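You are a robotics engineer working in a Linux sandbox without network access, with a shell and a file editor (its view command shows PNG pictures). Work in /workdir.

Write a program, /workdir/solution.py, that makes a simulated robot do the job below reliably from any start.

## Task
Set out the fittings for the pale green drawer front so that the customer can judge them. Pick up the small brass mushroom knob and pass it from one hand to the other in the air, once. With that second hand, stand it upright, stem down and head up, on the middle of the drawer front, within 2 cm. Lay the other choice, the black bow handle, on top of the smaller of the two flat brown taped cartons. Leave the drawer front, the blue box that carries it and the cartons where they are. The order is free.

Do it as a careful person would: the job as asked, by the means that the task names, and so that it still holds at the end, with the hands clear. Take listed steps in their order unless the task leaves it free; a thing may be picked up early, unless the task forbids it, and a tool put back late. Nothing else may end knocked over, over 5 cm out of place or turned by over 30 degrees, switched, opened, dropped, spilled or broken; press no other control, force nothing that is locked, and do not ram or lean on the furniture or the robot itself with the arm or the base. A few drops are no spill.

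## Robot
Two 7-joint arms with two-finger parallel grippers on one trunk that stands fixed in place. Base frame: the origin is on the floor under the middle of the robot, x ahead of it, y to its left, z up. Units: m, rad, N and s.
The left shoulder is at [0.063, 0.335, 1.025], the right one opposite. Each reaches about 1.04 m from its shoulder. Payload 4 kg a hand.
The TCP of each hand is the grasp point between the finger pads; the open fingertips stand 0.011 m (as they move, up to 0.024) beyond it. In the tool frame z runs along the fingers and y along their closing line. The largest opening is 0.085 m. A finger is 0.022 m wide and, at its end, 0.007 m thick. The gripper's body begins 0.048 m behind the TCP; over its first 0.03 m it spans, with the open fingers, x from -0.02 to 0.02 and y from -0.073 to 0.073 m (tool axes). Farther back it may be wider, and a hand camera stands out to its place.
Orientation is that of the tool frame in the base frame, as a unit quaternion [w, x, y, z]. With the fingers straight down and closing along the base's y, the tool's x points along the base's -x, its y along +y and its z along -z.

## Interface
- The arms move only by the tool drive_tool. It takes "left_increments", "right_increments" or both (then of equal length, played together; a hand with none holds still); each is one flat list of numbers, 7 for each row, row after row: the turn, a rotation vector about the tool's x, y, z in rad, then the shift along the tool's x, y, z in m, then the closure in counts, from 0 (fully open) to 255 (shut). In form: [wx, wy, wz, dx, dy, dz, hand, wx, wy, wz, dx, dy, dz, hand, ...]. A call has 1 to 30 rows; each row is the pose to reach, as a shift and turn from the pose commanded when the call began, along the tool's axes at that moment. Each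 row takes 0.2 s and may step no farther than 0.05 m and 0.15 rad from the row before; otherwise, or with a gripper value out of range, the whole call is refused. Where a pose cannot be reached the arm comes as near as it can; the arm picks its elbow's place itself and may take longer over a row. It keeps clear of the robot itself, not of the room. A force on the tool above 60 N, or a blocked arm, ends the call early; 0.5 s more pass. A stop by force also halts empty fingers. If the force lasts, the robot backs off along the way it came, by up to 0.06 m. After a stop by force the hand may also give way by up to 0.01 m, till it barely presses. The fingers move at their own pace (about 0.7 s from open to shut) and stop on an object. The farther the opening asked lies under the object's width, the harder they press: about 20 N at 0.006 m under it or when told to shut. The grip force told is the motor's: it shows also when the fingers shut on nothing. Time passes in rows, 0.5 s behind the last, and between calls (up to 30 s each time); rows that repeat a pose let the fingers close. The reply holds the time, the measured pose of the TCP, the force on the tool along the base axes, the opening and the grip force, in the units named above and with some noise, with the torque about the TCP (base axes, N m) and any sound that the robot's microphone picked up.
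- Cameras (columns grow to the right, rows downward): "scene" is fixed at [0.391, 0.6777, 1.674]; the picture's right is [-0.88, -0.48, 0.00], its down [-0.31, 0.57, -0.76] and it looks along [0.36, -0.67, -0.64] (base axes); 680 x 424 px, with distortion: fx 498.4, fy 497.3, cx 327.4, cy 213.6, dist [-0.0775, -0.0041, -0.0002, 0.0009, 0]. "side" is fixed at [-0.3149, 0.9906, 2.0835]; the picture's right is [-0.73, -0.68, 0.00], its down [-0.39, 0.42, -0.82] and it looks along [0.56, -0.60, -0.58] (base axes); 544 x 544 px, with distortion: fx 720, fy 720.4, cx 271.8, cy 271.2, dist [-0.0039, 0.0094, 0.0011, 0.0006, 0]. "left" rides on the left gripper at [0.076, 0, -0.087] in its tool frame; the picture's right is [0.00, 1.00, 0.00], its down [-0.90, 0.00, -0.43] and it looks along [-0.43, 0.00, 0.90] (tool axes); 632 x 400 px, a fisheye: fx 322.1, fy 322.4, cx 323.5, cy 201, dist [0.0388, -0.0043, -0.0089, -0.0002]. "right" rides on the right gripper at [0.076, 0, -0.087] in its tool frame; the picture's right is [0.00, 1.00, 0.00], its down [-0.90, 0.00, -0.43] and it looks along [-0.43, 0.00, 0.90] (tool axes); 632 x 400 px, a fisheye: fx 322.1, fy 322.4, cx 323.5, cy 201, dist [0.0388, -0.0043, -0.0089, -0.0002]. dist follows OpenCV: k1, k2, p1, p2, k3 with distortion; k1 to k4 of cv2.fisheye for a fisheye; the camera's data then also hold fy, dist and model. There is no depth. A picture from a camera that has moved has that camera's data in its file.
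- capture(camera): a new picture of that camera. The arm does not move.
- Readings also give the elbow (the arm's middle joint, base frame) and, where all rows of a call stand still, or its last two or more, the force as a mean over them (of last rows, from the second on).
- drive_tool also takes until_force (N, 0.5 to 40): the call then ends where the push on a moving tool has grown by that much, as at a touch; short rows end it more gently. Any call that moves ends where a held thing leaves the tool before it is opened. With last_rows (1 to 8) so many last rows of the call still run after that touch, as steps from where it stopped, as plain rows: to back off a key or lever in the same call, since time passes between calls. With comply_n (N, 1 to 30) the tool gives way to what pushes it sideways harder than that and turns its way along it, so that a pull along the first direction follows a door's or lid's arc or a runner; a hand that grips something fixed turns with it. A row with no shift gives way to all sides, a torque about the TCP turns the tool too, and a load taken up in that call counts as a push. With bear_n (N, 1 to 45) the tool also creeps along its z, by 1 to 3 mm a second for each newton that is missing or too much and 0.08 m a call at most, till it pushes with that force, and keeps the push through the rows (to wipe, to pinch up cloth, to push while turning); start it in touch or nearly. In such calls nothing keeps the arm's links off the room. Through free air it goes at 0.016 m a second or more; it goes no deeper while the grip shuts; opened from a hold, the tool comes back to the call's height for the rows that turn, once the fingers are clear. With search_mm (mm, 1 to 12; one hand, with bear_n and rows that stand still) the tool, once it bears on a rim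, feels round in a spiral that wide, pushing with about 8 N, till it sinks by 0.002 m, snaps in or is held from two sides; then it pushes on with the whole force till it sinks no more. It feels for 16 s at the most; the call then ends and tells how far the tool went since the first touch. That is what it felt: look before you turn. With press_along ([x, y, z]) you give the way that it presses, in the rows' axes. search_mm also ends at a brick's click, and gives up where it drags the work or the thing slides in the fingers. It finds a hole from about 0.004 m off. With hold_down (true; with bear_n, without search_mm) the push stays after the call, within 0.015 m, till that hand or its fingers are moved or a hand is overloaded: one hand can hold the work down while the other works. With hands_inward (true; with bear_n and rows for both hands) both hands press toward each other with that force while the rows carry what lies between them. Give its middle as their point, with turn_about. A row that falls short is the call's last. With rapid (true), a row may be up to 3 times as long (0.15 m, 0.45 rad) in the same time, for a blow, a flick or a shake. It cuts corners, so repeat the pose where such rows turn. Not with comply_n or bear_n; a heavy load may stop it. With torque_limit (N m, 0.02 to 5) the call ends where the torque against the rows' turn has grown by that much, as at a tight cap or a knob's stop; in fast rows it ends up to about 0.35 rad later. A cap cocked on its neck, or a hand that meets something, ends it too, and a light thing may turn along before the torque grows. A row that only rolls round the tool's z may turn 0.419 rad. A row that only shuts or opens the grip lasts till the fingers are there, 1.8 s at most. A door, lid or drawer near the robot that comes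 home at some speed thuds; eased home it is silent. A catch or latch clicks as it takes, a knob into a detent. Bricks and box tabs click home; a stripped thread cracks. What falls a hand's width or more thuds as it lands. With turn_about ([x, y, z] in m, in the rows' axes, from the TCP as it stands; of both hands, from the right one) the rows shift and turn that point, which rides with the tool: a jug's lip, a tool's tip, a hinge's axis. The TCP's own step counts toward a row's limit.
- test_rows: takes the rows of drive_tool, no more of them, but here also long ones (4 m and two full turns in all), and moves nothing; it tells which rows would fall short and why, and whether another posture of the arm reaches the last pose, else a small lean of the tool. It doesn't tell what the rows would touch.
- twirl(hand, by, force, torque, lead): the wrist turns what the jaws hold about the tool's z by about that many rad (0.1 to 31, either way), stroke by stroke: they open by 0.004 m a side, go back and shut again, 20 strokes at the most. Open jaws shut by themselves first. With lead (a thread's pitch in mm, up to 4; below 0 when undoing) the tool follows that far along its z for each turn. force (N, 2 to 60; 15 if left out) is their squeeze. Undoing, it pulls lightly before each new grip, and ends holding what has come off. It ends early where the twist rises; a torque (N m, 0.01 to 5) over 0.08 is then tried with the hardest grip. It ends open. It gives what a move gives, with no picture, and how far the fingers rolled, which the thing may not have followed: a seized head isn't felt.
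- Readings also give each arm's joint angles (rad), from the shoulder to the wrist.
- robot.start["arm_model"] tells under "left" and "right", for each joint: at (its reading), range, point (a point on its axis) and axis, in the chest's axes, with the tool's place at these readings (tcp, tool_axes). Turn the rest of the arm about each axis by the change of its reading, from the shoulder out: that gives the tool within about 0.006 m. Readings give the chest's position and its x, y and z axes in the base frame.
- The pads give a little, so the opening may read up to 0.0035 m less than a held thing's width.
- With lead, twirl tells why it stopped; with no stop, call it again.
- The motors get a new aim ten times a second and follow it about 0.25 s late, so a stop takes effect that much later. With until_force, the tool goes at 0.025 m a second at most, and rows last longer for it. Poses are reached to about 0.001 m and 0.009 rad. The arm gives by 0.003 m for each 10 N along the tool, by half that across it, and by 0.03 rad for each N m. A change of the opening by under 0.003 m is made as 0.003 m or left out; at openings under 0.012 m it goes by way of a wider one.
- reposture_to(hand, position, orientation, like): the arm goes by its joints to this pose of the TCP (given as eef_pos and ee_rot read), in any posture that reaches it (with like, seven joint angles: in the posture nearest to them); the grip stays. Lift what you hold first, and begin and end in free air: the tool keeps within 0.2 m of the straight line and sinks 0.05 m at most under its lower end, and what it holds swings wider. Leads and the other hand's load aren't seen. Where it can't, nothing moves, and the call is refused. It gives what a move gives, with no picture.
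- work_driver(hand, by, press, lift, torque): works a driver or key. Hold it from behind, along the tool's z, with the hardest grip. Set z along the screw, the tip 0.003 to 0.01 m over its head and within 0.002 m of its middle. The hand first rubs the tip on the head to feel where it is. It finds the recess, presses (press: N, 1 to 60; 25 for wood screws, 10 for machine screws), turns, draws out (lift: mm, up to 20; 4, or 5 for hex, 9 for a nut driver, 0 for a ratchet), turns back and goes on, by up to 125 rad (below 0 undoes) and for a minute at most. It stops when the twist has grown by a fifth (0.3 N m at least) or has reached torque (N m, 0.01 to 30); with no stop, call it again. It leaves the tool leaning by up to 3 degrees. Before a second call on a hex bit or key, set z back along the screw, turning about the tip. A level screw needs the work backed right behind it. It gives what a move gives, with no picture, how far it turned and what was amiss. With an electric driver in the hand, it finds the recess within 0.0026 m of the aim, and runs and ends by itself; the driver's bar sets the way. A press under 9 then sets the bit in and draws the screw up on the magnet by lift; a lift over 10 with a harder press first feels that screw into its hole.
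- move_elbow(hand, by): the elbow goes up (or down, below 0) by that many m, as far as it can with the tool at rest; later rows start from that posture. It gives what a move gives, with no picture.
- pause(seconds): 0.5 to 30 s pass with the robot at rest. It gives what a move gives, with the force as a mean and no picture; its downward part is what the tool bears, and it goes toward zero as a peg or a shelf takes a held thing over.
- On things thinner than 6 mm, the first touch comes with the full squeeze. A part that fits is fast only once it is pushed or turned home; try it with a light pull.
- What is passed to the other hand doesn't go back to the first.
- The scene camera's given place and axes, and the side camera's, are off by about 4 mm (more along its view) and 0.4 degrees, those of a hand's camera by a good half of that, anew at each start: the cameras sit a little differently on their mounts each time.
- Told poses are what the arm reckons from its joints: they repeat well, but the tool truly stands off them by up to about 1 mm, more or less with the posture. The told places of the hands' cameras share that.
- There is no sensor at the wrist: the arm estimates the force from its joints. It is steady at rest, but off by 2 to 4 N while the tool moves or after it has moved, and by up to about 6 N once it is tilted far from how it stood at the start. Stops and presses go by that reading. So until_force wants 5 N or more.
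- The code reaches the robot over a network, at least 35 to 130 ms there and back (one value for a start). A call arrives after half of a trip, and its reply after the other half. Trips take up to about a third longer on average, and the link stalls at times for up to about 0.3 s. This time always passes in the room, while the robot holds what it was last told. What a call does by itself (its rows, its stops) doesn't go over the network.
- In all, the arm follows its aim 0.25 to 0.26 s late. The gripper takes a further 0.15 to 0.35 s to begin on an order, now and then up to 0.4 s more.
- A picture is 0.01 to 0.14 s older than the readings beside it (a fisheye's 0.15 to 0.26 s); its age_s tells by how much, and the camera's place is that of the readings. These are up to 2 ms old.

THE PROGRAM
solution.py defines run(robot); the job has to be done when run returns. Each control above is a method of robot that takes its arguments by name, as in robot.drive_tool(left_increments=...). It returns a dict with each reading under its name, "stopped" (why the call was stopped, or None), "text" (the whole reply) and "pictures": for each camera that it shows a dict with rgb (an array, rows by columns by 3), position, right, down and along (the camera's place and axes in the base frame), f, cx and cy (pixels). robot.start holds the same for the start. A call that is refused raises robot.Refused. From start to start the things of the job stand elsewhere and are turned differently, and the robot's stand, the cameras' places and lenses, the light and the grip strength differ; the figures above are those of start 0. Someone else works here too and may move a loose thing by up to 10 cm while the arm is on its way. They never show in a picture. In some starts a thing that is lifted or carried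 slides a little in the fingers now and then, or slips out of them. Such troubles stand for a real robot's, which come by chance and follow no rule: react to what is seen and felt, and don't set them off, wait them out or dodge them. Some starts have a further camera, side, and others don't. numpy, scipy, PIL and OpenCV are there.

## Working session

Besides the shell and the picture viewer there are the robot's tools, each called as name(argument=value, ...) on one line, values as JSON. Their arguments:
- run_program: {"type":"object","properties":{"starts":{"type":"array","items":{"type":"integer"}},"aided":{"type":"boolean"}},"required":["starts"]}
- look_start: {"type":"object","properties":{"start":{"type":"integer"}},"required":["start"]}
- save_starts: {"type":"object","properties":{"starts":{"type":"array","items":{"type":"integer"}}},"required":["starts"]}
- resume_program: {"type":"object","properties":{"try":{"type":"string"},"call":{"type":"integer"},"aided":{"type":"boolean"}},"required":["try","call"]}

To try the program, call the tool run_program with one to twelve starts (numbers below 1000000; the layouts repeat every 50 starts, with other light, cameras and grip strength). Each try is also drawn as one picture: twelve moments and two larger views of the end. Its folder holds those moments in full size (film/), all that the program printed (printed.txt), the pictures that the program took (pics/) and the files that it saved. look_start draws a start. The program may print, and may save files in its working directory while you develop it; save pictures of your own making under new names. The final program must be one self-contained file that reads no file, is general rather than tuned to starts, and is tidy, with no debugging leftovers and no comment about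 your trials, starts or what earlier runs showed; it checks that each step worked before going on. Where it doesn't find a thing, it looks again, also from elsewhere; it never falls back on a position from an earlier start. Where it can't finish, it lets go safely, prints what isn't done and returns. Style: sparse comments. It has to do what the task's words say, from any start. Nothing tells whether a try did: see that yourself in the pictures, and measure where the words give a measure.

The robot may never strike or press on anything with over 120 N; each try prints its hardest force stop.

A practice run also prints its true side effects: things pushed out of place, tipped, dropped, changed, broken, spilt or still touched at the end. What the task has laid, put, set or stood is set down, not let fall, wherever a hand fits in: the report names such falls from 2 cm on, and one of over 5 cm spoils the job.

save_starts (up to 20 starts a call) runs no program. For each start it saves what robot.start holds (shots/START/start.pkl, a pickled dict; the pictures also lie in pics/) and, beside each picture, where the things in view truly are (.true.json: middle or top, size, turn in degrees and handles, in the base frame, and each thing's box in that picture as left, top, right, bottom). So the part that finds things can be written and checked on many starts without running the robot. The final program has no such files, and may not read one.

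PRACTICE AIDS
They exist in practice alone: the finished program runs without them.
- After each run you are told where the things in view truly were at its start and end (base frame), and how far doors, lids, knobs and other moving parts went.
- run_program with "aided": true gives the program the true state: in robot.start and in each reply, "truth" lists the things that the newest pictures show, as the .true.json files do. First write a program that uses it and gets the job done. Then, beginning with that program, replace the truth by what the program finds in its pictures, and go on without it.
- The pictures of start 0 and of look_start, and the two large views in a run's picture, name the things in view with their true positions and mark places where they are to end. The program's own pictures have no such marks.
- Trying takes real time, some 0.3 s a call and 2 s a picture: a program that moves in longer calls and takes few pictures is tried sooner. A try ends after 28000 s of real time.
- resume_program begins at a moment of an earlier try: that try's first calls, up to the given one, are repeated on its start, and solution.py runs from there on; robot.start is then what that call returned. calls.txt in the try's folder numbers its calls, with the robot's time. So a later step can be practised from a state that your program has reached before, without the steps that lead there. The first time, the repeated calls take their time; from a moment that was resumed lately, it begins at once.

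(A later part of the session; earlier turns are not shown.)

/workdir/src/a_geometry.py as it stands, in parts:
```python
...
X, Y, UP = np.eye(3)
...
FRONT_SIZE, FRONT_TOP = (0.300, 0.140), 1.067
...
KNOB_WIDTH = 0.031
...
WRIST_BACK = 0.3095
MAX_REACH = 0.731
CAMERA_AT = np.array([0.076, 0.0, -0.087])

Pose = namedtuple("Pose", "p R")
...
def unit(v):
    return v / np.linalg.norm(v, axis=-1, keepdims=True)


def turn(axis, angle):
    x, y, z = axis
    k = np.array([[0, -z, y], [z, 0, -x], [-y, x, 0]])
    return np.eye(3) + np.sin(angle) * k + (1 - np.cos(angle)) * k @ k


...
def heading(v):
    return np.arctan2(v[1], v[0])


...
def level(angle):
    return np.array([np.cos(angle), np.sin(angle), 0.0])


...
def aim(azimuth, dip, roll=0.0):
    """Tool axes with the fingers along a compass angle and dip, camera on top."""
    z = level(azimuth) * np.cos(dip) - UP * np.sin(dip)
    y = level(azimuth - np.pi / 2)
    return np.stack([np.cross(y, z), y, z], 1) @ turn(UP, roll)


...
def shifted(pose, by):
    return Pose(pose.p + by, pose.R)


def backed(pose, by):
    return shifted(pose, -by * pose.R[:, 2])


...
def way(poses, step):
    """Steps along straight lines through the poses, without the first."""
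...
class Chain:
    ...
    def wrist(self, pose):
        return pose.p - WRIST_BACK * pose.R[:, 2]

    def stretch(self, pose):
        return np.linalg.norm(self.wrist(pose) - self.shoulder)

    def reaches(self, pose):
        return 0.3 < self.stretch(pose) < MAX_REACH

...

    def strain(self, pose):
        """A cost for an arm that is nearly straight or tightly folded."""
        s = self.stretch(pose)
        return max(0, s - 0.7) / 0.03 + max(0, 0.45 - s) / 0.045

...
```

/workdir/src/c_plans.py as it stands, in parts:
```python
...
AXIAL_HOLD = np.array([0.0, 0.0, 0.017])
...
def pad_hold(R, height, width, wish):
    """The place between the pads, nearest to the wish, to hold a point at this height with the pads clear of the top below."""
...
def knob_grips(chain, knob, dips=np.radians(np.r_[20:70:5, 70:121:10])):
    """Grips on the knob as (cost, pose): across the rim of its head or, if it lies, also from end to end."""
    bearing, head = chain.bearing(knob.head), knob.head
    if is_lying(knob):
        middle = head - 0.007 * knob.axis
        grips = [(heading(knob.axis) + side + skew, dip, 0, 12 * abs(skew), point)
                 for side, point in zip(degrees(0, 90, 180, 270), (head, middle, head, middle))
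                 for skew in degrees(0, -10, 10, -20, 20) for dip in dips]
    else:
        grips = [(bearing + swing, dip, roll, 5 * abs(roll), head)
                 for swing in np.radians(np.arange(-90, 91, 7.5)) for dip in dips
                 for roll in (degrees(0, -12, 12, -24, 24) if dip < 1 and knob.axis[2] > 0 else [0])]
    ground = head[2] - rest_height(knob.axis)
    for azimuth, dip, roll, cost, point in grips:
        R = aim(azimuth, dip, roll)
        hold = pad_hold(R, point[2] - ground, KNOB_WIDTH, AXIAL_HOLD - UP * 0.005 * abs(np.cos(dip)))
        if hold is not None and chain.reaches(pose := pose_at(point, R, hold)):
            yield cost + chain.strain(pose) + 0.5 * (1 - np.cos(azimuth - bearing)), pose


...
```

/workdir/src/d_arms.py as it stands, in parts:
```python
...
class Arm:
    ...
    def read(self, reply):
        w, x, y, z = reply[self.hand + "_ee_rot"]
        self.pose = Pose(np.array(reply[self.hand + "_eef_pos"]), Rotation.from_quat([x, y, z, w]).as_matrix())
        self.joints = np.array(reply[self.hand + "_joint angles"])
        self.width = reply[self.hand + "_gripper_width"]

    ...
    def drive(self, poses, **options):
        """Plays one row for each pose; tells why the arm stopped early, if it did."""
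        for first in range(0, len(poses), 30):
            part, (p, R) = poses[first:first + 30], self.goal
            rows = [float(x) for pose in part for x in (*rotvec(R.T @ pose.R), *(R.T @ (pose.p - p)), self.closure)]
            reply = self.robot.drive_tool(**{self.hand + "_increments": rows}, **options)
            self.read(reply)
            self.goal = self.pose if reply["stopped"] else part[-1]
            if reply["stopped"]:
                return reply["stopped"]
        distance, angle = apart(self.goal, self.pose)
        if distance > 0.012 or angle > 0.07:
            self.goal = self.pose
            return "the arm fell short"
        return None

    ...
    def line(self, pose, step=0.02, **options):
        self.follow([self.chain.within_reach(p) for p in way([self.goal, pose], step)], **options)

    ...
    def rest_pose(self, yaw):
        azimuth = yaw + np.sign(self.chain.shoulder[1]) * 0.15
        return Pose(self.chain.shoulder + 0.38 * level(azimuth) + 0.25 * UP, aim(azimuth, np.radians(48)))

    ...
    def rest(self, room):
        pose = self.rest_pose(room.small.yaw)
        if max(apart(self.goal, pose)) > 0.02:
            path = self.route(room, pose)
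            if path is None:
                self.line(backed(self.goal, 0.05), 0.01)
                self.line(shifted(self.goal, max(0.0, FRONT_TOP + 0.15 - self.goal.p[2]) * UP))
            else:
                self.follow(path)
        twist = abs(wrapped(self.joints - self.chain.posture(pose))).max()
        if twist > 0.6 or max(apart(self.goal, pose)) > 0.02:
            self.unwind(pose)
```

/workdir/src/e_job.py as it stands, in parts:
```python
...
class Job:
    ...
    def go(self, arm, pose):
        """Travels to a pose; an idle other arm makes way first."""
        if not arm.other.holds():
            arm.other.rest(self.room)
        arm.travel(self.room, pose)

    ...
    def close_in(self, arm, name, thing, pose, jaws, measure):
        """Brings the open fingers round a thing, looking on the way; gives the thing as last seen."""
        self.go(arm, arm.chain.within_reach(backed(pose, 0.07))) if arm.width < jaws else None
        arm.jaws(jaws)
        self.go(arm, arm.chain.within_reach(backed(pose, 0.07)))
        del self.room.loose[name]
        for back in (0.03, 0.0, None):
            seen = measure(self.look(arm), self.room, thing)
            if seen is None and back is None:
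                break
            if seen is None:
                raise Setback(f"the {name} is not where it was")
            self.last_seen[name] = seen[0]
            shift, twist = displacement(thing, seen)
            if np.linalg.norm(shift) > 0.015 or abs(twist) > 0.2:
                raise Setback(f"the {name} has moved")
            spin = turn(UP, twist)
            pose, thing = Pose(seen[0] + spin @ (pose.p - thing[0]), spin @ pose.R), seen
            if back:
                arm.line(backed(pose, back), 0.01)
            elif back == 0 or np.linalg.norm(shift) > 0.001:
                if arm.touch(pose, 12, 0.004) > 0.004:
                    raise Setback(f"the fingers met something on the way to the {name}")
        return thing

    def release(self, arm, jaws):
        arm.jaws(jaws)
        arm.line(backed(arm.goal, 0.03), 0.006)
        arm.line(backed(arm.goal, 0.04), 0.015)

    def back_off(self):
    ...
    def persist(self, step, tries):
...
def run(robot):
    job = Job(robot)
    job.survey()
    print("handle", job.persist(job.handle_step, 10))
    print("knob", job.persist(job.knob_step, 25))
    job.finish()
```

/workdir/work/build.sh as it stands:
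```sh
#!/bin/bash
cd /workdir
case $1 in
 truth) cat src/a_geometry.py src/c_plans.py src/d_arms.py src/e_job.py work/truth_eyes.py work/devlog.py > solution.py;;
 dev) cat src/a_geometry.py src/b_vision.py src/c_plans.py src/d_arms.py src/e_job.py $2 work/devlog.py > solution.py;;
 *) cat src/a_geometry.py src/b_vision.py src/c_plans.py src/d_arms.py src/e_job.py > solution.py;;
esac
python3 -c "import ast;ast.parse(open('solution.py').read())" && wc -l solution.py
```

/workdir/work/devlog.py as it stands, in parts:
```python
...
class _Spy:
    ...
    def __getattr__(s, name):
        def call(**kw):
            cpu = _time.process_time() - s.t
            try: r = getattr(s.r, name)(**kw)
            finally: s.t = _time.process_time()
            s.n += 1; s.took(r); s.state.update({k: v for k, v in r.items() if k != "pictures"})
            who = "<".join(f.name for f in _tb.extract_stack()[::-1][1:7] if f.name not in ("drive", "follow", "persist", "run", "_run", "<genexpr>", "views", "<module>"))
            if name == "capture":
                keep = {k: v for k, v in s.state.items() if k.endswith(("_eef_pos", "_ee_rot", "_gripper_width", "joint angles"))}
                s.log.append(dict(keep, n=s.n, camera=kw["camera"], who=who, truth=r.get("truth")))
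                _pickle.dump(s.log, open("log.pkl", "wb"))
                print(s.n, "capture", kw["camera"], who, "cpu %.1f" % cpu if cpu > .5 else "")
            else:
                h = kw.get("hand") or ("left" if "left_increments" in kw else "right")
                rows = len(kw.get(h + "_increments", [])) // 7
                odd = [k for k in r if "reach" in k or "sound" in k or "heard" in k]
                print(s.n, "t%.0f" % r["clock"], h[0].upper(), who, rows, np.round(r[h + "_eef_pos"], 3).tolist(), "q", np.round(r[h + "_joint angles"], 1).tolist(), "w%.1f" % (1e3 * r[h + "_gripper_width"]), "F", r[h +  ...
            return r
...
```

View /workdir/work/m1.png

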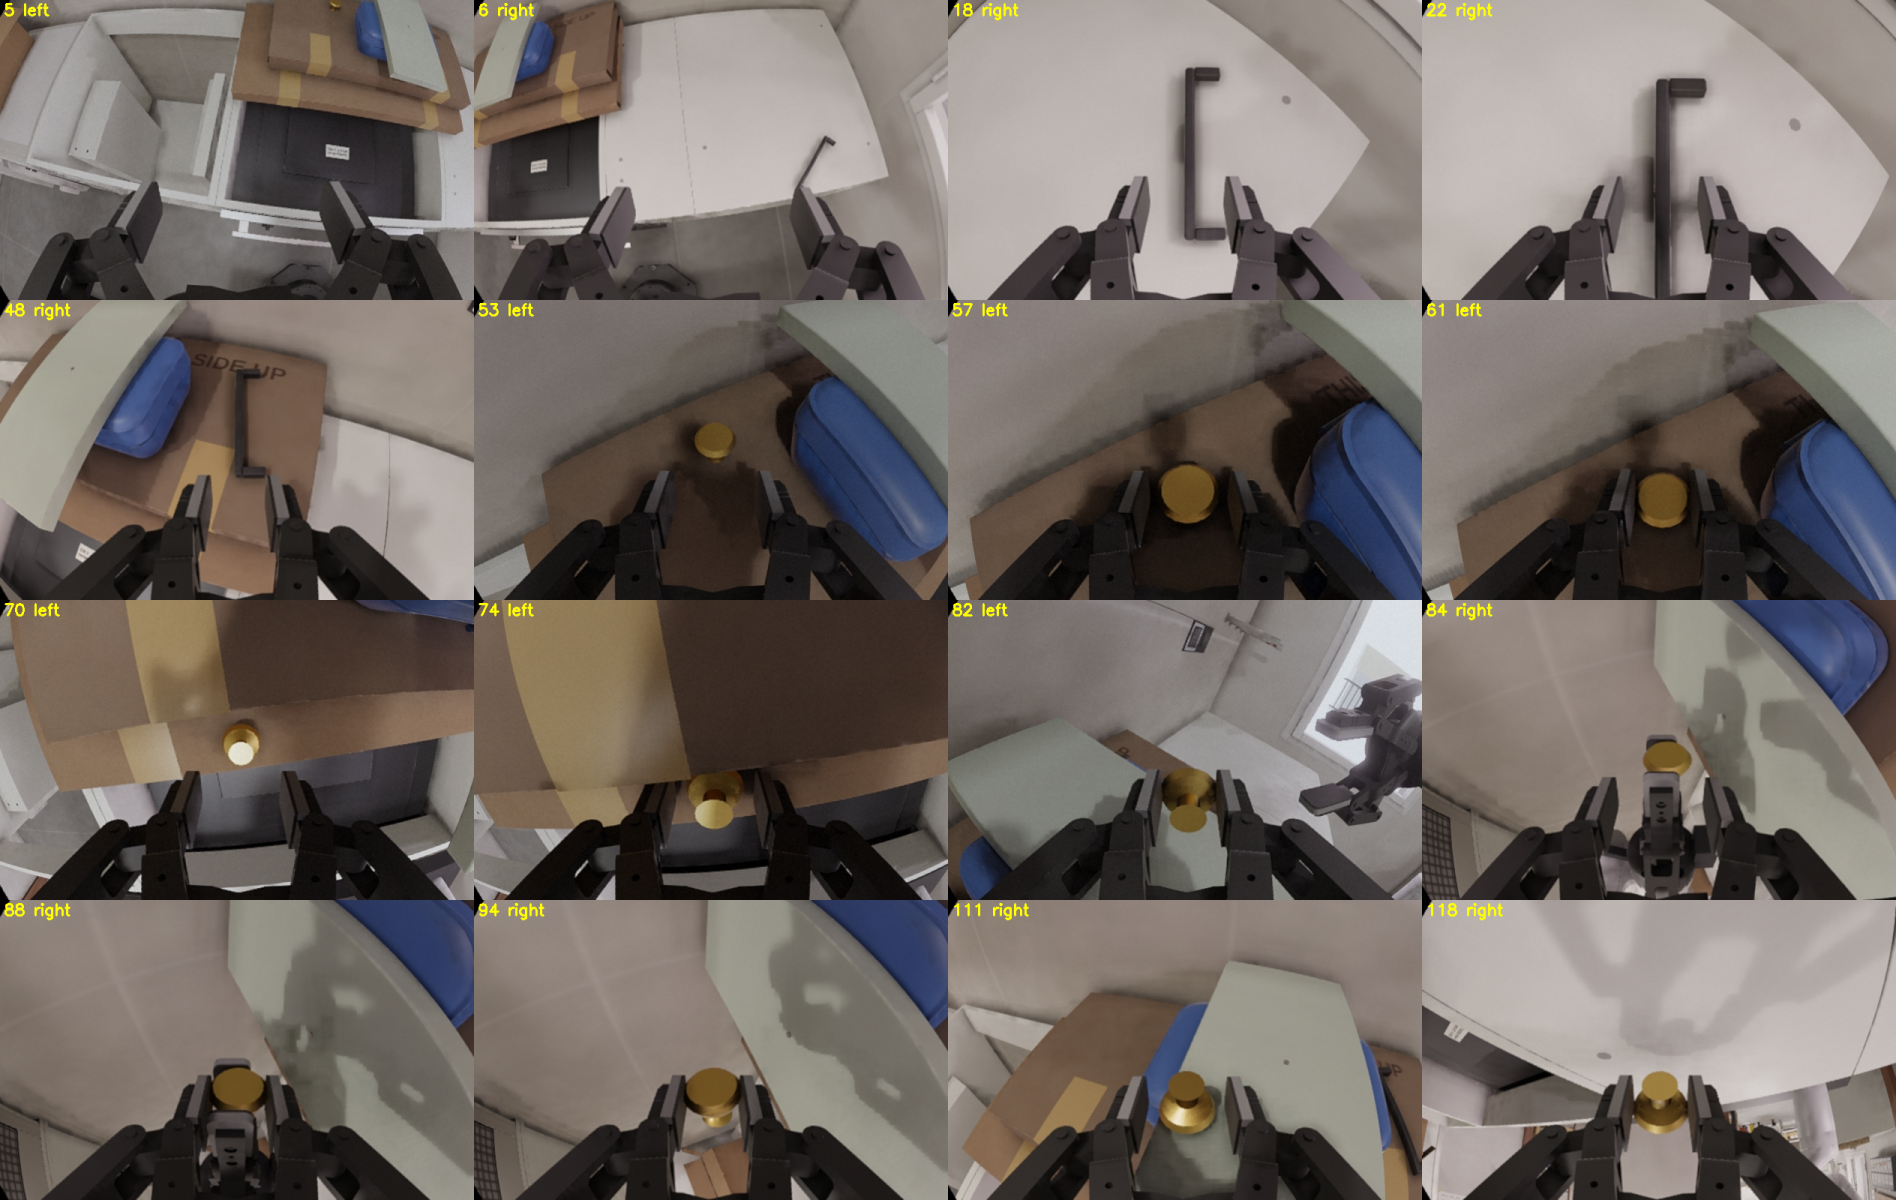

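```bash
cd /workdir && python3 - <<'E'
s=open('src/a_geometry.py').read()
s=s.replace("MAX_REACH = 0.731\n","UPPER_ARM, FOREARM = 0.4208, 0.3143\nMAX_REACH, MAX_BEND = 0.731, 1.97\n")
a=s.index("    def reaches(self, pose):"); b=s.index("    def strain(self, pose):")
s=s[:a]+'''    def forearm(self, pose):
        """The direction of the forearm with the elbow up."""
        reach = self.wrist(pose) - self.shoulder
        length = min(np.linalg.norm(reach), UPPER_ARM + FOREARM)
        out = reach / length
        cosine = (FOREARM ** 2 + length ** 2 - UPPER_ARM ** 2) / (2 * FOREARM * length)
        return cosine * out - np.sqrt(max(0, 1 - cosine ** 2)) * unit(UP - out * out[2])

    def bend(self, pose):
        return np.arccos(np.clip(self.forearm(pose) @ pose.R[:, 2], -1, 1))

    def reaches(self, pose):
        return 0.3 < self.stretch(pose) < MAX_REACH and self.bend(pose) < MAX_BEND

    def within_reach(self, pose):
        """The pose itself or, if it is too far, one that leans or lies nearer to the shoulder."""
        for _ in range(15):
            excess = max((self.stretch(pose) - MAX_REACH) / WRIST_BACK, (self.bend(pose) - MAX_BEND) / 2)
            if excess < 5e-4:
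                break
            out = unit(pose.p - self.shoulder)
            if pose.R[2, 2] < -0.85 or pose.R[:, 2] @ out < 0.3:
                pose = Pose(pose.p, turn(unit(np.cross(pose.R[:, 2], out)), min(0.1, excess)) @ pose.R)
            else:
                pose = shifted(pose, -excess * WRIST_BACK * level(heading(out)))
        return pose

'''+s[b:]
open('src/a_geometry.py','w').write(s)
s=open('src/c_plans.py').read()
s=s.replace("""        hold = pad_hold(R, point[2] - ground, KNOB_WIDTH, AXIAL_HOLD - UP * 0.005 * abs(np.cos(dip)))
""","""        depth = AXIAL_HOLD[2] if abs(R[:, 2] @ knob.axis) > 0.999 else 0.010 if dip > 0.65 else 0.013
        hold = pad_hold(R, point[2] - ground, KNOB_WIDTH, depth * UP)
""")
open('src/c_plans.py','w').write(s)
s=open('src/d_arms.py').read()
s=s.replace("""            if reply["stopped"]:
                return reply["stopped"]
""","""            if reply["stopped"]:
                self.read(self.robot.pause(seconds=0.8))
                return reply["stopped"]
""")
s=s.replace("aim(azimuth, np.radians(48)))","aim(azimuth, np.radians(32)))").replace("0.38 * level(azimuth) + 0.25 * UP","0.42 * level(azimuth) + 0.28 * UP")
s=s.replace("""                self.line(backed(self.goal, 0.05), 0.01)
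                self.line(shifted(self.goal, max(0.0, FRONT_TOP + 0.15 - self.goal.p[2]) * UP))
""","""                clear = backed(self.goal, 0.04)
                above = shifted(clear, max(0.0, FRONT_TOP + 0.15 - clear.p[2]) * UP)
                self.drive([self.chain.within_reach(p) for p in way([self.goal, clear, above], 0.012)])
""")
open('src/d_arms.py','w').write(s)
s=open('src/e_job.py').read()
s=s.replace("""        self.go(arm, arm.chain.within_reach(backed(pose, 0.07))) if arm.width < jaws else None
""","")
s=s.replace("""        arm.line(backed(arm.goal, 0.03), 0.006)
        arm.line(backed(arm.goal, 0.04), 0.015)
""","""        near, far = backed(arm.goal, 0.03), backed(arm.goal, 0.07)
        arm.drive([arm.chain.within_reach(p) for p in way([arm.goal, near], 0.006) + way([near, far], 0.015) + [far]])
""")
s=s.replace("""    print("knob", job.persist(job.knob_step, 25))""","""    print("knob", job.persist(job.knob_step, 14))""")
open('src/e_job.py','w').write(s)
s=open('work/devlog.py').read()
s=s.replace('''            else:
                h = kw''','''            elif name != "pause":
                h = kw''').replace('''r["stopped"] or ""''','''(r["stopped"] or "")[:70]''')
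open('work/devlog.py','w').write(s)
E
work/build.sh truth
cat > work/brief.sh <<'E'
#!/bin/bash
for n in "$@"; do d=$(ls -d /workdir/runs/$(printf %03d $n)_*); echo "== $d"; grep -E "DEV|Setback|stopped|out of reach|^handle|^knob|Error|done|sound" $d/printed.txt | sed -e 's/knob_step//; s/handle_step//; s/; the commanded.*//; s/ q \[[^]]*\]//' | cut -c1-170; done
E
chmod +x work/brief.sh
```

```text
1157 solution.py
```

run_program(starts=[1,2,4,24,29,12], aided=true)

```text
start 1: the program ran to its end; ended at 243 s after 168 calls; force stops 0; side effects: front knob tipped; picture: runs/010_start1/film.png
truly, at the start (base frame, m): brass knob middle [0.808, 0.469, 0.988], turned -35.0 degrees; drawer front middle [0.77, 0.28, 1.058], turned 0.0 degrees; bow handle middle [0.749, -0.508, 0.876], turned -175.0 degrees; runner kit carton middle [0.808, 0.297, 0.947], turned -90.0 degrees
truly, at the end (base frame, m): brass knob middle [0.465, -0.038, 0.883], turned 97.0 degrees; drawer front middle [0.77, 0.28, 1.058], turned 0.0 degrees; bow handle middle [0.81, 0.095, 0.981], turned -169.0 degrees; runner kit carton middle [0.808, 0.297, 0.947], turned -90.0 degrees; lunch box lid middle [0.787, 0.28, 1.042], turned to -0.0 degrees (shut 0.0, open 105.0)
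truly, parts that move: lunch box lid turns from 0 (shut) to 105 (open) degrees: -0 at the start, -0 to -0 on the way, -0 at the end; oven mode dial turns from 0 (shut) to 120 (open) degrees: 0 at the start, 0 to 0 on the way, 0 at the end; oven temperature dial turns from 0 (shut) to 270 (open) degrees: 0 at the start, 0 to 0 on the way, 0 at the end
_views<search<knob_step 
DEV lying {'name': 'brass knob', 'centre': [0.465, -0.038, 0.883], 'size': [0.031, 0.031, 0.026], 'yaw': 97.0, 'tilt': 72, 'foot_top_z': [0.86, 0.905]}
Setback: the knob was not found
157 capture right look<look_at<search<knob_step 
DEV lying {'name': 'brass knob', 'centre': [0.465, -0.038, 0.883], 'size': [0.031, 0.031, 0.026], 'yaw': 97.0, 'tilt': 72, 'foot_top_z': [0.86, 0.905]}
158 capture left look<search<knob_step 
DEV lying {'name': 'brass knob', 'centre': [0.465, -0.038, 0.883], 'size': [0.031, 0.031, 0.026], 'yaw': 97.0, 'tilt': 72, 'foot_top_z': [0.86, 0.905]}
159 capture right look<search<knob_step 
DEV lying {'name': 'brass knob', 'centre': [0.465, -0.038, 0.883], 'size': [0.031, 0.031, 0.026], 'yaw': 97.0, 'tilt': 72, 'foot_top_z': [0.86, 0.905]}
160 capture scene fixed_views<search<knob_step 
DEV lying {'name': 'brass knob', 'centre': [0.465, -0.038, 0.883], 'size': [0.031, 0.031, 0.026], 'yaw': 97.0, 'tilt': 72, 'foot_top_z': [0.86, 0.905]}
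161 capture side fixed_views<search<knob_step 
DEV lying {'name': 'brass knob', 'centre': [0.465, -0.038, 0.883], 'size': [0.031, 0.031, 0.026], 'yaw': 97.0, 'tilt': 72, 'foot_top_z': [0.86, 0.905]}
Setback: the knob was not found
162 capture right look<look_at<search<knob_step 
DEV lying {'name': 'brass knob', 'centre': [0.465, -0.038, 0.883], 'size': [0.031, 0.031, 0.026], 'yaw': 97.0, 'tilt': 72, 'foot_top_z': [0.86, 0.905]}
163 capture left look<search<knob_step 
DEV lying {'name': 'brass knob', 'centre': [0.465, -0.038, 0.883], 'size': [0.031, 0.031, 0.026], 'yaw': 97.0, 'tilt': 72, 'foot_top_z': [0.86, 0.905]}
164 capture right look<search<knob_step 
DEV lying {'name': 'brass knob', 'centre': [0.465, -0.038, 0.883], 'size': [0.031, 0.031, 0.026], 'yaw': 97.0, 'tilt': 72, 'foot_top_z': [0.86, 0.905]}
165 capture scene fixed_views<search<knob_step 
DEV lying {'name': 'brass knob', 'centre': [0.465, -0.038, 0.883], 'size': [0.031, 0.031, 0.026], 'yaw': 97.0, 'tilt': 72, 'foot_top_z': [0.86, 0.905]}
166 capture side fixed_views<search<knob_step 
DEV lying {'name': 'brass knob', 'centre': [0.465, -0.038, 0.883], 'size': [0.031, 0.031, 0.026], 'yaw': 97.0, 'tilt': 72, 'foot_top_z': [0.86, 0.905]}
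Setback: the knob was not found
knob False
167 t235 R rest<finish 14 [0.478, -0.397, 1.304] q [-2.3, 0.5, -2.6, 1.8, 0.7, 0.9, -0.6] w44.1 F [-0.1, -0.8, -1.1]   
168 t243 R unwind<rest<finish 0 [0.478, -0.397, 1.304] q [-0.2, -0.4, 0.0, 1.8, -0.0, 0.7, 0.0] w44.1 F [-0.1, -1.3, -1.1]

start 2: the program ran to its end; ended at 114 s after 105 calls; force stops 1, the hardest at 63 N; side effects: front knob tipped; picture: runs/010_start2/film.png
truly, at the start (base frame, m): brass knob middle [0.884, 0.346, 0.988], turned -161.0 degrees; drawer front middle [0.82, 0.13, 1.058], turned 0.0 degrees; bow handle middle [0.497, -0.231, 0.876], turned -50.0 degrees; runner kit carton middle [0.858, 0.147, 0.947], turned -90.0 degrees
truly, at the end (base frame, m): brass knob middle [0.713, 0.35, 0.933], turned -130.0 degrees; drawer front middle [0.82, 0.13, 1.058], turned 0.0 degrees; bow handle middle [0.855, -0.063, 0.981], turned 8.0 degrees; runner kit carton middle [0.858, 0.147, 0.947], turned -90.0 degrees
truly, parts that move: oven temperature dial turns from 0 (shut) to 270 (open) degrees: 0 at the start, 0 to 0 on the way, 0 at the end; lunch box lid turns from 0 (shut) to 105 (open) degrees: -0 at the start, -0 to -0 on the way, -0 at the end; oven mode dial turns from 0 (shut) to 120 (open) degrees: 0 at the start, 0 to 0 on the way, 0 at the end
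, 0.35, 0.933], 'size': [0.031, 0.031, 0.026], 'yaw': -130.0, 'tilt': 72, 'foot_top_z': [0.912, 0.953]}
94 capture side fixed_views<search<knob_step 
DEV lying {'name': 'brass knob', 'centre': [0.713, 0.35, 0.933], 'size': [0.031, 0.031, 0.026], 'yaw': -130.0, 'tilt': 72, 'foot_top_z': [0.912, 0.953]}
Setback: the knob was not found
95 capture left look<look_at<search<knob_step 
DEV lying {'name': 'brass knob', 'centre': [0.713, 0.35, 0.933], 'size': [0.031, 0.031, 0.026], 'yaw': -130.0, 'tilt': 72, 'foot_top_z': [0.912, 0.953]}
96 capture left look<search<knob_step 
DEV lying {'name': 'brass knob', 'centre': [0.713, 0.35, 0.933], 'size': [0.031, 0.031, 0.026], 'yaw': -130.0, 'tilt': 72, 'foot_top_z': [0.912, 0.953]}
97 capture right look<search<knob_step 
DEV lying {'name': 'brass knob', 'centre': [0.713, 0.35, 0.933], 'size': [0.031, 0.031, 0.026], 'yaw': -130.0, 'tilt': 72, 'foot_top_z': [0.912, 0.953]}
98 capture scene fixed_views<search<knob_step 
DEV lying {'name': 'brass knob', 'centre': [0.713, 0.35, 0.933], 'size': [0.031, 0.031, 0.026], 'yaw': -130.0, 'tilt': 72, 'foot_top_z': [0.912, 0.953]}
99 capture side fixed_views<search<knob_step 
DEV lying {'name': 'brass knob', 'centre': [0.713, 0.35, 0.933], 'size': [0.031, 0.031, 0.026], 'yaw': -130.0, 'tilt': 72, 'foot_top_z': [0.912, 0.953]}
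Setback: the knob was not found
100 capture left look<look_at<search<knob_step 
DEV lying {'name': 'brass knob', 'centre': [0.713, 0.35, 0.933], 'size': [0.031, 0.031, 0.026], 'yaw': -130.0, 'tilt': 72, 'foot_top_z': [0.912, 0.953]}
101 capture left look<search<knob_step 
DEV lying {'name': 'brass knob', 'centre': [0.713, 0.35, 0.933], 'size': [0.031, 0.031, 0.026], 'yaw': -130.0, 'tilt': 72, 'foot_top_z': [0.912, 0.953]}
102 capture right look<search<knob_step 
DEV lying {'name': 'brass knob', 'centre': [0.713, 0.35, 0.933], 'size': [0.031, 0.031, 0.026], 'yaw': -130.0, 'tilt': 72, 'foot_top_z': [0.912, 0.953]}
103 capture scene fixed_views<search<knob_step 
DEV lying {'name': 'brass knob', 'centre': [0.713, 0.35, 0.933], 'size': [0.031, 0.031, 0.026], 'yaw': -130.0, 'tilt': 72, 'foot_top_z': [0.912, 0.953]}
104 capture side fixed_views<search<knob_step 
DEV lying {'name': 'brass knob', 'centre': [0.713, 0.35, 0.933], 'size': [0.031, 0.031, 0.026], 'yaw': -130.0, 'tilt': 72, 'foot_top_z': [0.912, 0.953]}
Setback: the knob was not found
knob False
105 t114 L rest<finish 10 [0.48, 0.399, 1.303] q [-0.3, -0.4, -0.0, 1.8, -0.1, 0.7, 0.1] w43.9 F [-0.6, 1.5, 3.2]

start 4: the program ran to its end; ended at 159 s after 84 calls; force stops 0; side effects: none; picture: runs/010_start4/film.png
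truly, at the start (base frame, m): brass knob middle [0.902, 0.366, 0.988], turned 143.0 degrees; drawer front middle [0.87, 0.18, 1.058], turned 0.0 degrees; bow handle middle [0.646, -0.671, 0.876], turned 147.0 degrees; runner kit carton middle [0.908, 0.197, 0.947], turned -90.0 degrees
truly, at the end (base frame, m): brass knob middle [0.875, 0.178, 1.08], turned 113.0 degrees; drawer front middle [0.87, 0.18, 1.058], turned 0.0 degrees; bow handle middle [0.895, -0.003, 0.981], turned -168.0 degrees; runner kit carton middle [0.908, 0.197, 0.947], turned -90.0 degrees
truly, parts that move: lunch box lid turns from 0 (shut) to 105 (open) degrees: -0 at the start, -0 to -0 on the way, -0 at the end; oven mode dial turns from 0 (shut) to 120 (open) degrees: 0 at the start, 0 to 0 on the way, 0 at the end
2, 0.9, -0.9, 1.0, 1.7, 0.5, -0.0] w47.9 F [1.8, 1.4, 0.9]   
64 capture right look<pass_knob<knob_step 
65 t116 R touch<pass_knob<knob_step 10 [0.84, 0.169, 1.131] q [0.3, 1.0, -0.9, 0.8, 1.6, 0.5, 0.2] w47.9 F [-0.5, 1.7, -1.3]   
66 t117 R jaws<grip<pass_knob<knob_step 1 [0.84, 0.169, 1.13] q [0.3, 1.0, -0.9, 0.8, 1.6, 0.5, 0.2] w31.3 F [-1.3, 1.8, -1.6]   
67 t118 R grip<pass_knob<knob_step 2 [0.84, 0.169, 1.13] q [0.3, 1.0, -0.9, 0.8, 1.6, 0.5, 0.2] w31.3 F [-1.5, 1.8, -1.6]   
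68 capture right look<pass_knob<knob_step 
69 t119 L jaws<release<pass_knob<knob_step 1 [0.841, 0.192, 1.135] q [-0.4, 1.0, -0.9, 0.7, -0.1, 1.0, 0.7] w40.1 F [2.0, -1.7, 0.1]   
70 t122 L release<pass_knob<knob_step 9 [0.806, 0.239, 1.173] q [-0.5, 0.9, -0.9, 0.8, -0.1, 1.0, 0.7] w40.1 F [1.1, -2.0, -0.6]   
71 t125 L rest<pass_knob<knob_step 15 [0.471, 0.397, 1.305] q [-1.4, -0.5, -0.5, 1.8, -1.0, 1.1, 0.8] w40.1 F [1.4, -0.2, -0.7]   
72 t129 L unwind<rest<pass_knob<knob_step 0 [0.472, 0.397, 1.305] q [-0.2, -0.4, 0.0, 1.8, -0.0, 0.7, 0.0] w40.1 F [1.9, -0.9, 0.2]   
73 capture right look<check_hold<knob_step 
   DEV held [ 7.4 -0.1 14.7] believed [ 4.9 -1.9 13.2] tilt 59 believed 57.5
74 t133 R travel<go<set_down<knob_step 13 [0.867, 0.166, 1.1] q [0.1, 1.4, -1.6, 0.6, 1.0, 0.5, 0.5] w31.3 F [3.2, 0.0, -0.2]   
75 capture right look<check_hold<set_down<knob_step 
   DEV held [ 7.9  0.  14.6] believed [ 4.9 -1.9 13.2] tilt 4 believed 0.2
76 t134 R line<set_down<knob_step 4 [0.867, 0.166, 1.09] q [0.1, 1.4, -1.6, 0.6, 1.0, 0.5, 0.5] w31.3 F [0.6, -0.1, 2.4]   
77 t136 R touch<set_down<knob_step 4 [0.867, 0.166, 1.085] q [0.1, 1.4, -1.6, 0.6, 1.0, 0.5, 0.5] w31.3 F [1.1, 0.3, 0.9]   
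78 t137 R jaws<release<set_down<knob_step 1 [0.867, 0.165, 1.085] q [0.1, 1.4, -1.6, 0.6, 1.0, 0.5, 0.5] w43.9 F [0.0, 0.4, 0.3]   
79 t140 R release<set_down<knob_step 9 [0.829, 0.109, 1.102] q [-0.1, 1.3, -1.5, 1.0, 1.0, 0.4, 0.3] w43.9 F [2.1, 0.9, 1.0]   
80 t145 R rest<go<look_at 23 [0.478, -0.397, 1.304] q [-2.1, 0.5, -2.5, 1.8, 0.9, 1.0, -0.7] w43.9 F [1.0, 2.4, 0.7]   
81 t152 R unwind<rest<go<look_at<search 0 [0.478, -0.397, 1.305] q [-0.2, -0.4, 0.0, 1.8, -0.0, 0.7, 0.0] w43.9 F [0.3, 0.7, 0.6]   
82 t156 L travel<go<look_at 13 [0.736, 0.204, 1.202] q [0.0, 0.3, -0.2, 1.3, 0.2, 0.6, -0.1] w40.1 F [1.4, -0.8, 0.6]   
83 capture left look<look_at<search<knob_step 
knob True
84 t159 L rest<finish 13 [0.472, 0.398, 1.304] q [-0.2, -0.4, 0.0, 1.8, -0.0, 0.7, 0.1] w40.1 F [2.0, -0.2, -0.4]

start 24: the program ran to its end; ended at 191 s after 101 calls; force stops 0; side effects: none; picture: runs/010_start24/film.png
truly, at the start (base frame, m): brass knob middle [0.97, 0.113, 0.988], turned -69.0 degrees; drawer front middle [0.82, 0.03, 1.058], turned 0.0 degrees; bow handle middle [0.658, -0.624, 0.876], turned 99.0 degrees; runner kit carton middle [0.858, 0.047, 0.947], turned -90.0 degrees
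truly, at the end (base frame, m): brass knob middle [0.82, 0.03, 1.08], turned -116.0 degrees; drawer front middle [0.817, 0.023, 1.058], turned -3.0 degrees; bow handle middle [0.858, -0.156, 0.981], turned -167.0 degrees; runner kit carton middle [0.858, 0.047, 0.947], turned -90.0 degrees
truly, parts that move: lunch box lid turns from 0 (shut) to 105 (open) degrees: -0 at the start, -0 to -0 on the way, -0 at the end; oven mode dial turns from 0 (shut) to 120 (open) degrees: 0 at the start, 0 to 0 on the way, 0 at the end
believed 48.2
81 t145 R line<pass_knob<knob_step 6 [0.758, 0.007, 1.138] q [-2.2, -0.7, -2.2, 1.6, 0.8, -0.5, -0.4] w48.1 F [4.8, -3.9, 6.7]   
82 capture right look<pass_knob<knob_step 
83 t148 R touch<pass_knob<knob_step 10 [0.788, 0.022, 1.129] q [-2.2, -0.8, -2.2, 1.5, 0.9, -0.5, -0.4] w48.1 F [5.0, -5.1, 4.6]   
84 t150 R jaws<grip<pass_knob<knob_step 1 [0.788, 0.022, 1.129] q [-2.2, -0.8, -2.2, 1.5, 0.9, -0.5, -0.4] w31.1 F [4.7, -4.9, 4.6]   
85 t151 R grip<pass_knob<knob_step 2 [0.788, 0.022, 1.129] q [-2.2, -0.8, -2.2, 1.5, 0.9, -0.5, -0.4] w31.1 F [4.7, -5.0, 4.7]   
86 capture right look<pass_knob<knob_step 
87 t152 L jaws<release<pass_knob<knob_step 1 [0.794, 0.041, 1.138] q [0.1, 0.8, -0.2, 0.6, -0.5, 1.1, 0.8] w40.0 F [-1.3, -0.1, -0.8]   
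88 t155 L release<pass_knob<knob_step 9 [0.766, 0.085, 1.185] q [0.0, 0.7, -0.2, 0.7, -0.5, 1.2, 0.8] w40.0 F [0.0, -1.3, 0.9]   
89 t159 L rest<pass_knob<knob_step 16 [0.478, 0.398, 1.305] q [-0.4, -0.4, -0.1, 1.8, -0.2, 0.7, 0.2] w40.0 F [-0.3, 1.1, -2.8]   
90 capture right look<check_hold<knob_step 
   DEV held [ 2.8 -0.3 14.5] believed [ 2.7  0.5 14.2] tilt 48 believed 48.2
91 t162 R travel<go<set_down<knob_step 11 [0.812, 0.017, 1.102] q [-2.7, -0.9, -2.5, 1.2, 1.2, -1.2, -1.3] w31.1 F [6.0, -3.6, 6.4]   
92 capture right look<check_hold<set_down<knob_step 
   DEV held [ 2.6 -0.4 14.8] believed [ 2.7  0.5 14.2] tilt 0 believed 0.2
93 t164 R line<set_down<knob_step 4 [0.812, 0.018, 1.092] q [-2.7, -0.9, -2.5, 1.2, 1.1, -1.2, -1.3] w31.1 F [4.6, -3.9, 7.0]   
94 t165 R touch<set_down<knob_step 4 [0.812, 0.017, 1.088] q [-2.7, -0.9, -2.5, 1.2, 1.1, -1.2, -1.3] w31.1 F [6.0, -5.5, 8.0]   
95 t166 R jaws<release<set_down<knob_step 1 [0.812, 0.017, 1.087] q [-2.7, -0.9, -2.5, 1.2, 1.1, -1.2, -1.3] w44.0 F [5.9, -4.2, 6.5]   
96 t169 R release<set_down<knob_step 9 [0.776, -0.04, 1.104] q [-2.8, -0.8, -2.4, 1.3, 1.2, -1.3, -1.2] w44.0 F [6.2, -4.3, 5.2]   
97 t174 R rest<go<look_at 22 [0.472, -0.396, 1.304] q [-1.3, -0.5, -0.5, 1.8, 2.3, -1.0, -2.4] w44.0 F [1.4, -2.5, 2.8]   cpu 0.7
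98 t183 R unwind<rest<go<look_at<search 0 [0.471, -0.396, 1.305] q [-0.2, -0.4, 0.0, 1.8, -0.0, 0.7, 0.0] w44.0 F [2.9, -1.8, 3.0]   
99 t187 L travel<go<look_at 15 [0.691, 0.081, 1.203] q [-0.0, 0.3, -0.6, 1.4, 0.4, 0.6, -0.3] w40.0 F [0.1, 1.4, -2.6]   
100 capture left look<look_at<search<knob_step 
knob True
101 t191 L rest<finish 15 [0.478, 0.397, 1.305] q [-0.4, -0.4, -0.1, 1.8, -0.2, 0.7, 0.2] w40.0 F [-1.4, 0.5, -1.6]

start 29: the program ran to its end; ended at 278 s after 174 calls; force stops 0; side effects: none; picture: runs/010_start29/film.png
truly, at the start (base frame, m): brass knob middle [0.963, -0.394, 0.988], turned -95.0 degrees; drawer front middle [0.672, -0.488, 1.058], turned -45.0 degrees; bow handle middle [0.014, -0.87, 0.876], turned -21.0 degrees; runner kit carton middle [0.711, -0.503, 0.947], turned -134.0 degrees; lunch box lid middle [0.684, -0.5, 1.042], turned to -0.0 degrees (shut 0.0, open 105.0); lunch box middle [0.686, -0.502, 0.996], turned -135.0 degrees
truly, at the end (base frame, m): brass knob middle [0.963, -0.394, 0.988], turned -95.0 degrees; drawer front middle [0.672, -0.488, 1.058], turned -45.0 degrees; bow handle middle [0.561, -0.648, 0.981], turned -33.0 degrees; runner kit carton middle [0.711, -0.503, 0.947], turned -134.0 degrees
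truly, parts that move: lunch box lid turns from 0 (shut) to 105 (open) degrees: -0 at the start, -0 to -0 on the way, -0 at the end
hand): the arm was blocked (hand on something   
157 t250 R rest<travel<go<look_at 4 [0.401, -0.756, 1.204] q [-0.7, 0.4, 0.6, 1.0, -0.5, 1.5, 0.1] w43.7 F [-0.2, 0.6, 0.3] stopped in row 3 (right hand): the arm was blocked; the commanded pose  cpu 2.1
159 t252 R unwind<rest<travel<go<look_at 0 [0.385, -0.754, 1.208] q [-0.7, 0.3, 0.5, 1.1, -0.4, 1.4, 0.1] w43.7 F [0.2, -1.3, -1.0] stopped (right hand): the arm was blocked (hand on something outside);  
Setback: right hand: stopped (right hand): the arm was blocked (hand on something outside); the commanded pose is now the measured one
160 t253 R back_off 6 [0.383, -0.75, 1.207] q [-0.7, 0.3, 0.5, 1.1, -0.4, 1.5, 0.1] w43.7 F [-0.6, 0.0, 0.1] stopped in row 3 (right hand): the arm was blocked (hand on something   
162 t258 R rest<travel<go<look_at 4 [0.381, -0.746, 1.205] q [-0.7, 0.3, 0.5, 1.1, -0.4, 1.5, 0.1] w43.7 F [-1.0, 0.4, 0.5] stopped in row 3 (right hand): the arm was blocked; the commanded pose  cpu 2.4
164 t261 R unwind<rest<travel<go<look_at 0 [0.369, -0.745, 1.209] q [-0.7, 0.2, 0.5, 1.2, -0.4, 1.4, 0.1] w43.7 F [-1.4, 0.6, -0.4] stopped (right hand): the arm was blocked; the commanded pose is now t  
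Setback: right hand: stopped (right hand): the arm was blocked; the commanded pose is now the measured one
165 t262 R back_off 6 [0.367, -0.743, 1.208] q [-0.7, 0.2, 0.5, 1.2, -0.4, 1.4, 0.1] w43.7 F [1.1, -1.3, 4.1] stopped in row 2 (right hand): the arm was blocked (hand on something   
167 t267 R rest<travel<go<look_at 4 [0.365, -0.739, 1.206] q [-0.7, 0.2, 0.5, 1.2, -0.4, 1.4, 0.1] w43.7 F [0.7, -0.4, 0.0] stopped in row 3 (right hand): the arm was blocked (hand on something   cpu 3.2
169 t270 R unwind<rest<travel<go<look_at 0 [0.358, -0.738, 1.209] q [-0.7, 0.2, 0.5, 1.2, -0.4, 1.4, 0.1] w43.7 F [0.1, 0.3, 0.0] stopped (right hand): the arm was blocked; the commanded pose is now t  
Setback: right hand: stopped (right hand): the arm was blocked; the commanded pose is now the measured one
170 t271 R back_off 6 [0.355, -0.734, 1.207] q [-0.7, 0.2, 0.5, 1.2, -0.4, 1.4, 0.1] w43.7 F [-0.6, 0.2, -0.2] stopped in row 3 (right hand): the arm was blocked (hand on something   
knob False
172 t274 R rest<finish 4 [0.354, -0.73, 1.206] q [-0.7, 0.2, 0.5, 1.2, -0.4, 1.4, 0.1] w43.7 F [-0.4, 1.0, -0.4] stopped in row 2 (right hand): the arm was blocked (hand on something   cpu 1.1
174 t278 R unwind<rest<finish 0 [0.306, -0.673, 1.305] q [-0.9, -0.4, 0.0, 1.8, -0.0, 0.7, 0.0] w43.7 F [0.0, -0.7, 1.0]

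start 12: the program ran to its end; ended at 204 s after 118 calls; force stops 0; side effects: none; picture: runs/010_start12/film.png
truly, at the start (base frame, m): brass knob middle [0.875, 0.509, 0.988], turned -160.0 degrees; drawer front middle [0.77, 0.28, 1.058], turned 0.0 degrees; bow handle middle [0.817, -0.353, 0.876], turned 95.0 degrees; runner kit carton middle [0.808, 0.297, 0.947], turned -90.0 degrees
truly, at the end (base frame, m): brass knob middle [0.77, 0.281, 1.087], turned 132.0 degrees; drawer front middle [0.77, 0.281, 1.058], turned 0.0 degrees; bow handle middle [0.809, 0.096, 0.981], turned -169.0 degrees; runner kit carton middle [0.808, 0.297, 0.947], turned -90.0 degrees; lunch box lid middle [0.787, 0.28, 1.042], turned to -0.0 degrees (shut 0.0, open 105.0)
truly, parts that move: lunch box lid turns from 0 (shut) to 105 (open) degrees: -0 at the start, -0 to -0 on the way, -0 at the end; oven mode dial turns from 0 (shut) to 120 (open) degrees: 0 at the start, 0 to 0 on the way, 0 at the end
step 10 [0.739, 0.27, 1.127] q [-2.2, -0.9, -2.5, 1.1, 0.7, -0.4, -0.6] w48.1 F [-0.8, -1.5, 0.3]   
99 t162 R jaws<grip<pass_knob<knob_step 1 [0.739, 0.27, 1.128] q [-2.2, -0.9, -2.5, 1.1, 0.7, -0.4, -0.6] w31.6 F [-1.1, -2.2, 0.6]   
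100 t163 R grip<pass_knob<knob_step 2 [0.739, 0.27, 1.128] q [-2.2, -0.9, -2.5, 1.1, 0.7, -0.4, -0.6] w31.6 F [-1.1, -2.3, 0.5]   
101 capture right look<pass_knob<knob_step 
102 t164 L jaws<release<pass_knob<knob_step 1 [0.744, 0.285, 1.142] q [-0.3, 0.7, -0.8, 0.7, 0.2, 1.3, 0.6] w40.0 F [-2.1, 1.0, 0.0]   
103 t167 L release<pass_knob<knob_step 9 [0.717, 0.307, 1.203] q [-0.4, 0.7, -0.8, 0.6, 0.2, 1.5, 0.6] w40.0 F [-3.7, 0.2, 1.2]   
104 t170 L rest<pass_knob<knob_step 4 [0.696, 0.317, 1.222] q [-0.4, 0.6, -0.8, 0.6, 0.2, 1.5, 0.6] w40.0 F [-2.2, -1.4, 0.4] stopped in row 4 (left hand): the arm was blocked (hand on something o  cpu 1.3
106 t176 L unwind<rest<pass_knob<knob_step 0 [0.472, 0.396, 1.304] q [-0.2, -0.4, 0.0, 1.8, -0.0, 0.7, 0.0] w40.0 F [-2.3, -0.5, 0.2]   
107 capture right look<check_hold<knob_step 
   DEV held [ 1.6 -0.5 16.1] believed [ 1.5 -0.1 15.3] tilt 30 believed 29.6
108 t178 R travel<go<set_down<knob_step 8 [0.761, 0.267, 1.104] q [-2.4, -1.0, -2.6, 0.9, 1.2, -0.7, -1.5] w31.6 F [-2.0, -1.2, 0.0]   
109 capture right look<check_hold<set_down<knob_step 
   DEV held [ 2.3 -0.6 16.7] believed [ 1.5 -0.1 15.3] tilt 1 believed 0.4
110 t180 R line<set_down<knob_step 4 [0.762, 0.266, 1.097] q [-2.4, -1.0, -2.5, 0.9, 1.2, -0.7, -1.5] w31.6 F [-1.4, -2.8, 2.6]   
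111 t181 R touch<set_down<knob_step 4 [0.762, 0.266, 1.096] q [-2.4, -1.0, -2.5, 0.9, 1.1, -0.7, -1.5] w31.6 F [-1.7, -2.6, 5.8]   
112 t182 R jaws<release<set_down<knob_step 1 [0.762, 0.266, 1.096] q [-2.4, -1.0, -2.5, 0.9, 1.1, -0.7, -1.5] w44.4 F [-3.0, -1.9, 0.3]   
113 t185 R release<set_down<knob_step 9 [0.725, 0.21, 1.106] q [-2.4, -0.9, -2.5, 1.2, 1.1, -0.8, -1.3] w44.4 F [-1.6, -2.4, 0.7]   
114 t191 R rest<go<look_at 26 [0.477, -0.397, 1.305] q [-1.1, -0.4, -0.4, 1.8, 2.4, -0.9, -2.5] w44.4 F [-0.7, -0.7, 1.0]   
115 t199 R unwind<rest<go<look_at<search 0 [0.479, -0.397, 1.305] q [-0.1, -0.4, 0.0, 1.8, -0.0, 0.7, 0.0] w44.4 F [-1.0, 0.1, 0.9]   
116 t202 L travel<go<look_at 9 [0.632, 0.29, 1.21] q [-0.1, 0.0, -0.1, 1.7, -0.0, 0.5, 0.0] w40.0 F [-2.2, -0.2, 0.0]   
117 capture left look<look_at<search<knob_step 
knob True
118 t204 L rest<finish 9 [0.472, 0.398, 1.305] q [-0.2, -0.4, 0.0, 1.8, -0.0, 0.7, 0.0] w40.0 F [-3.0, -1.6, -0.7]
```

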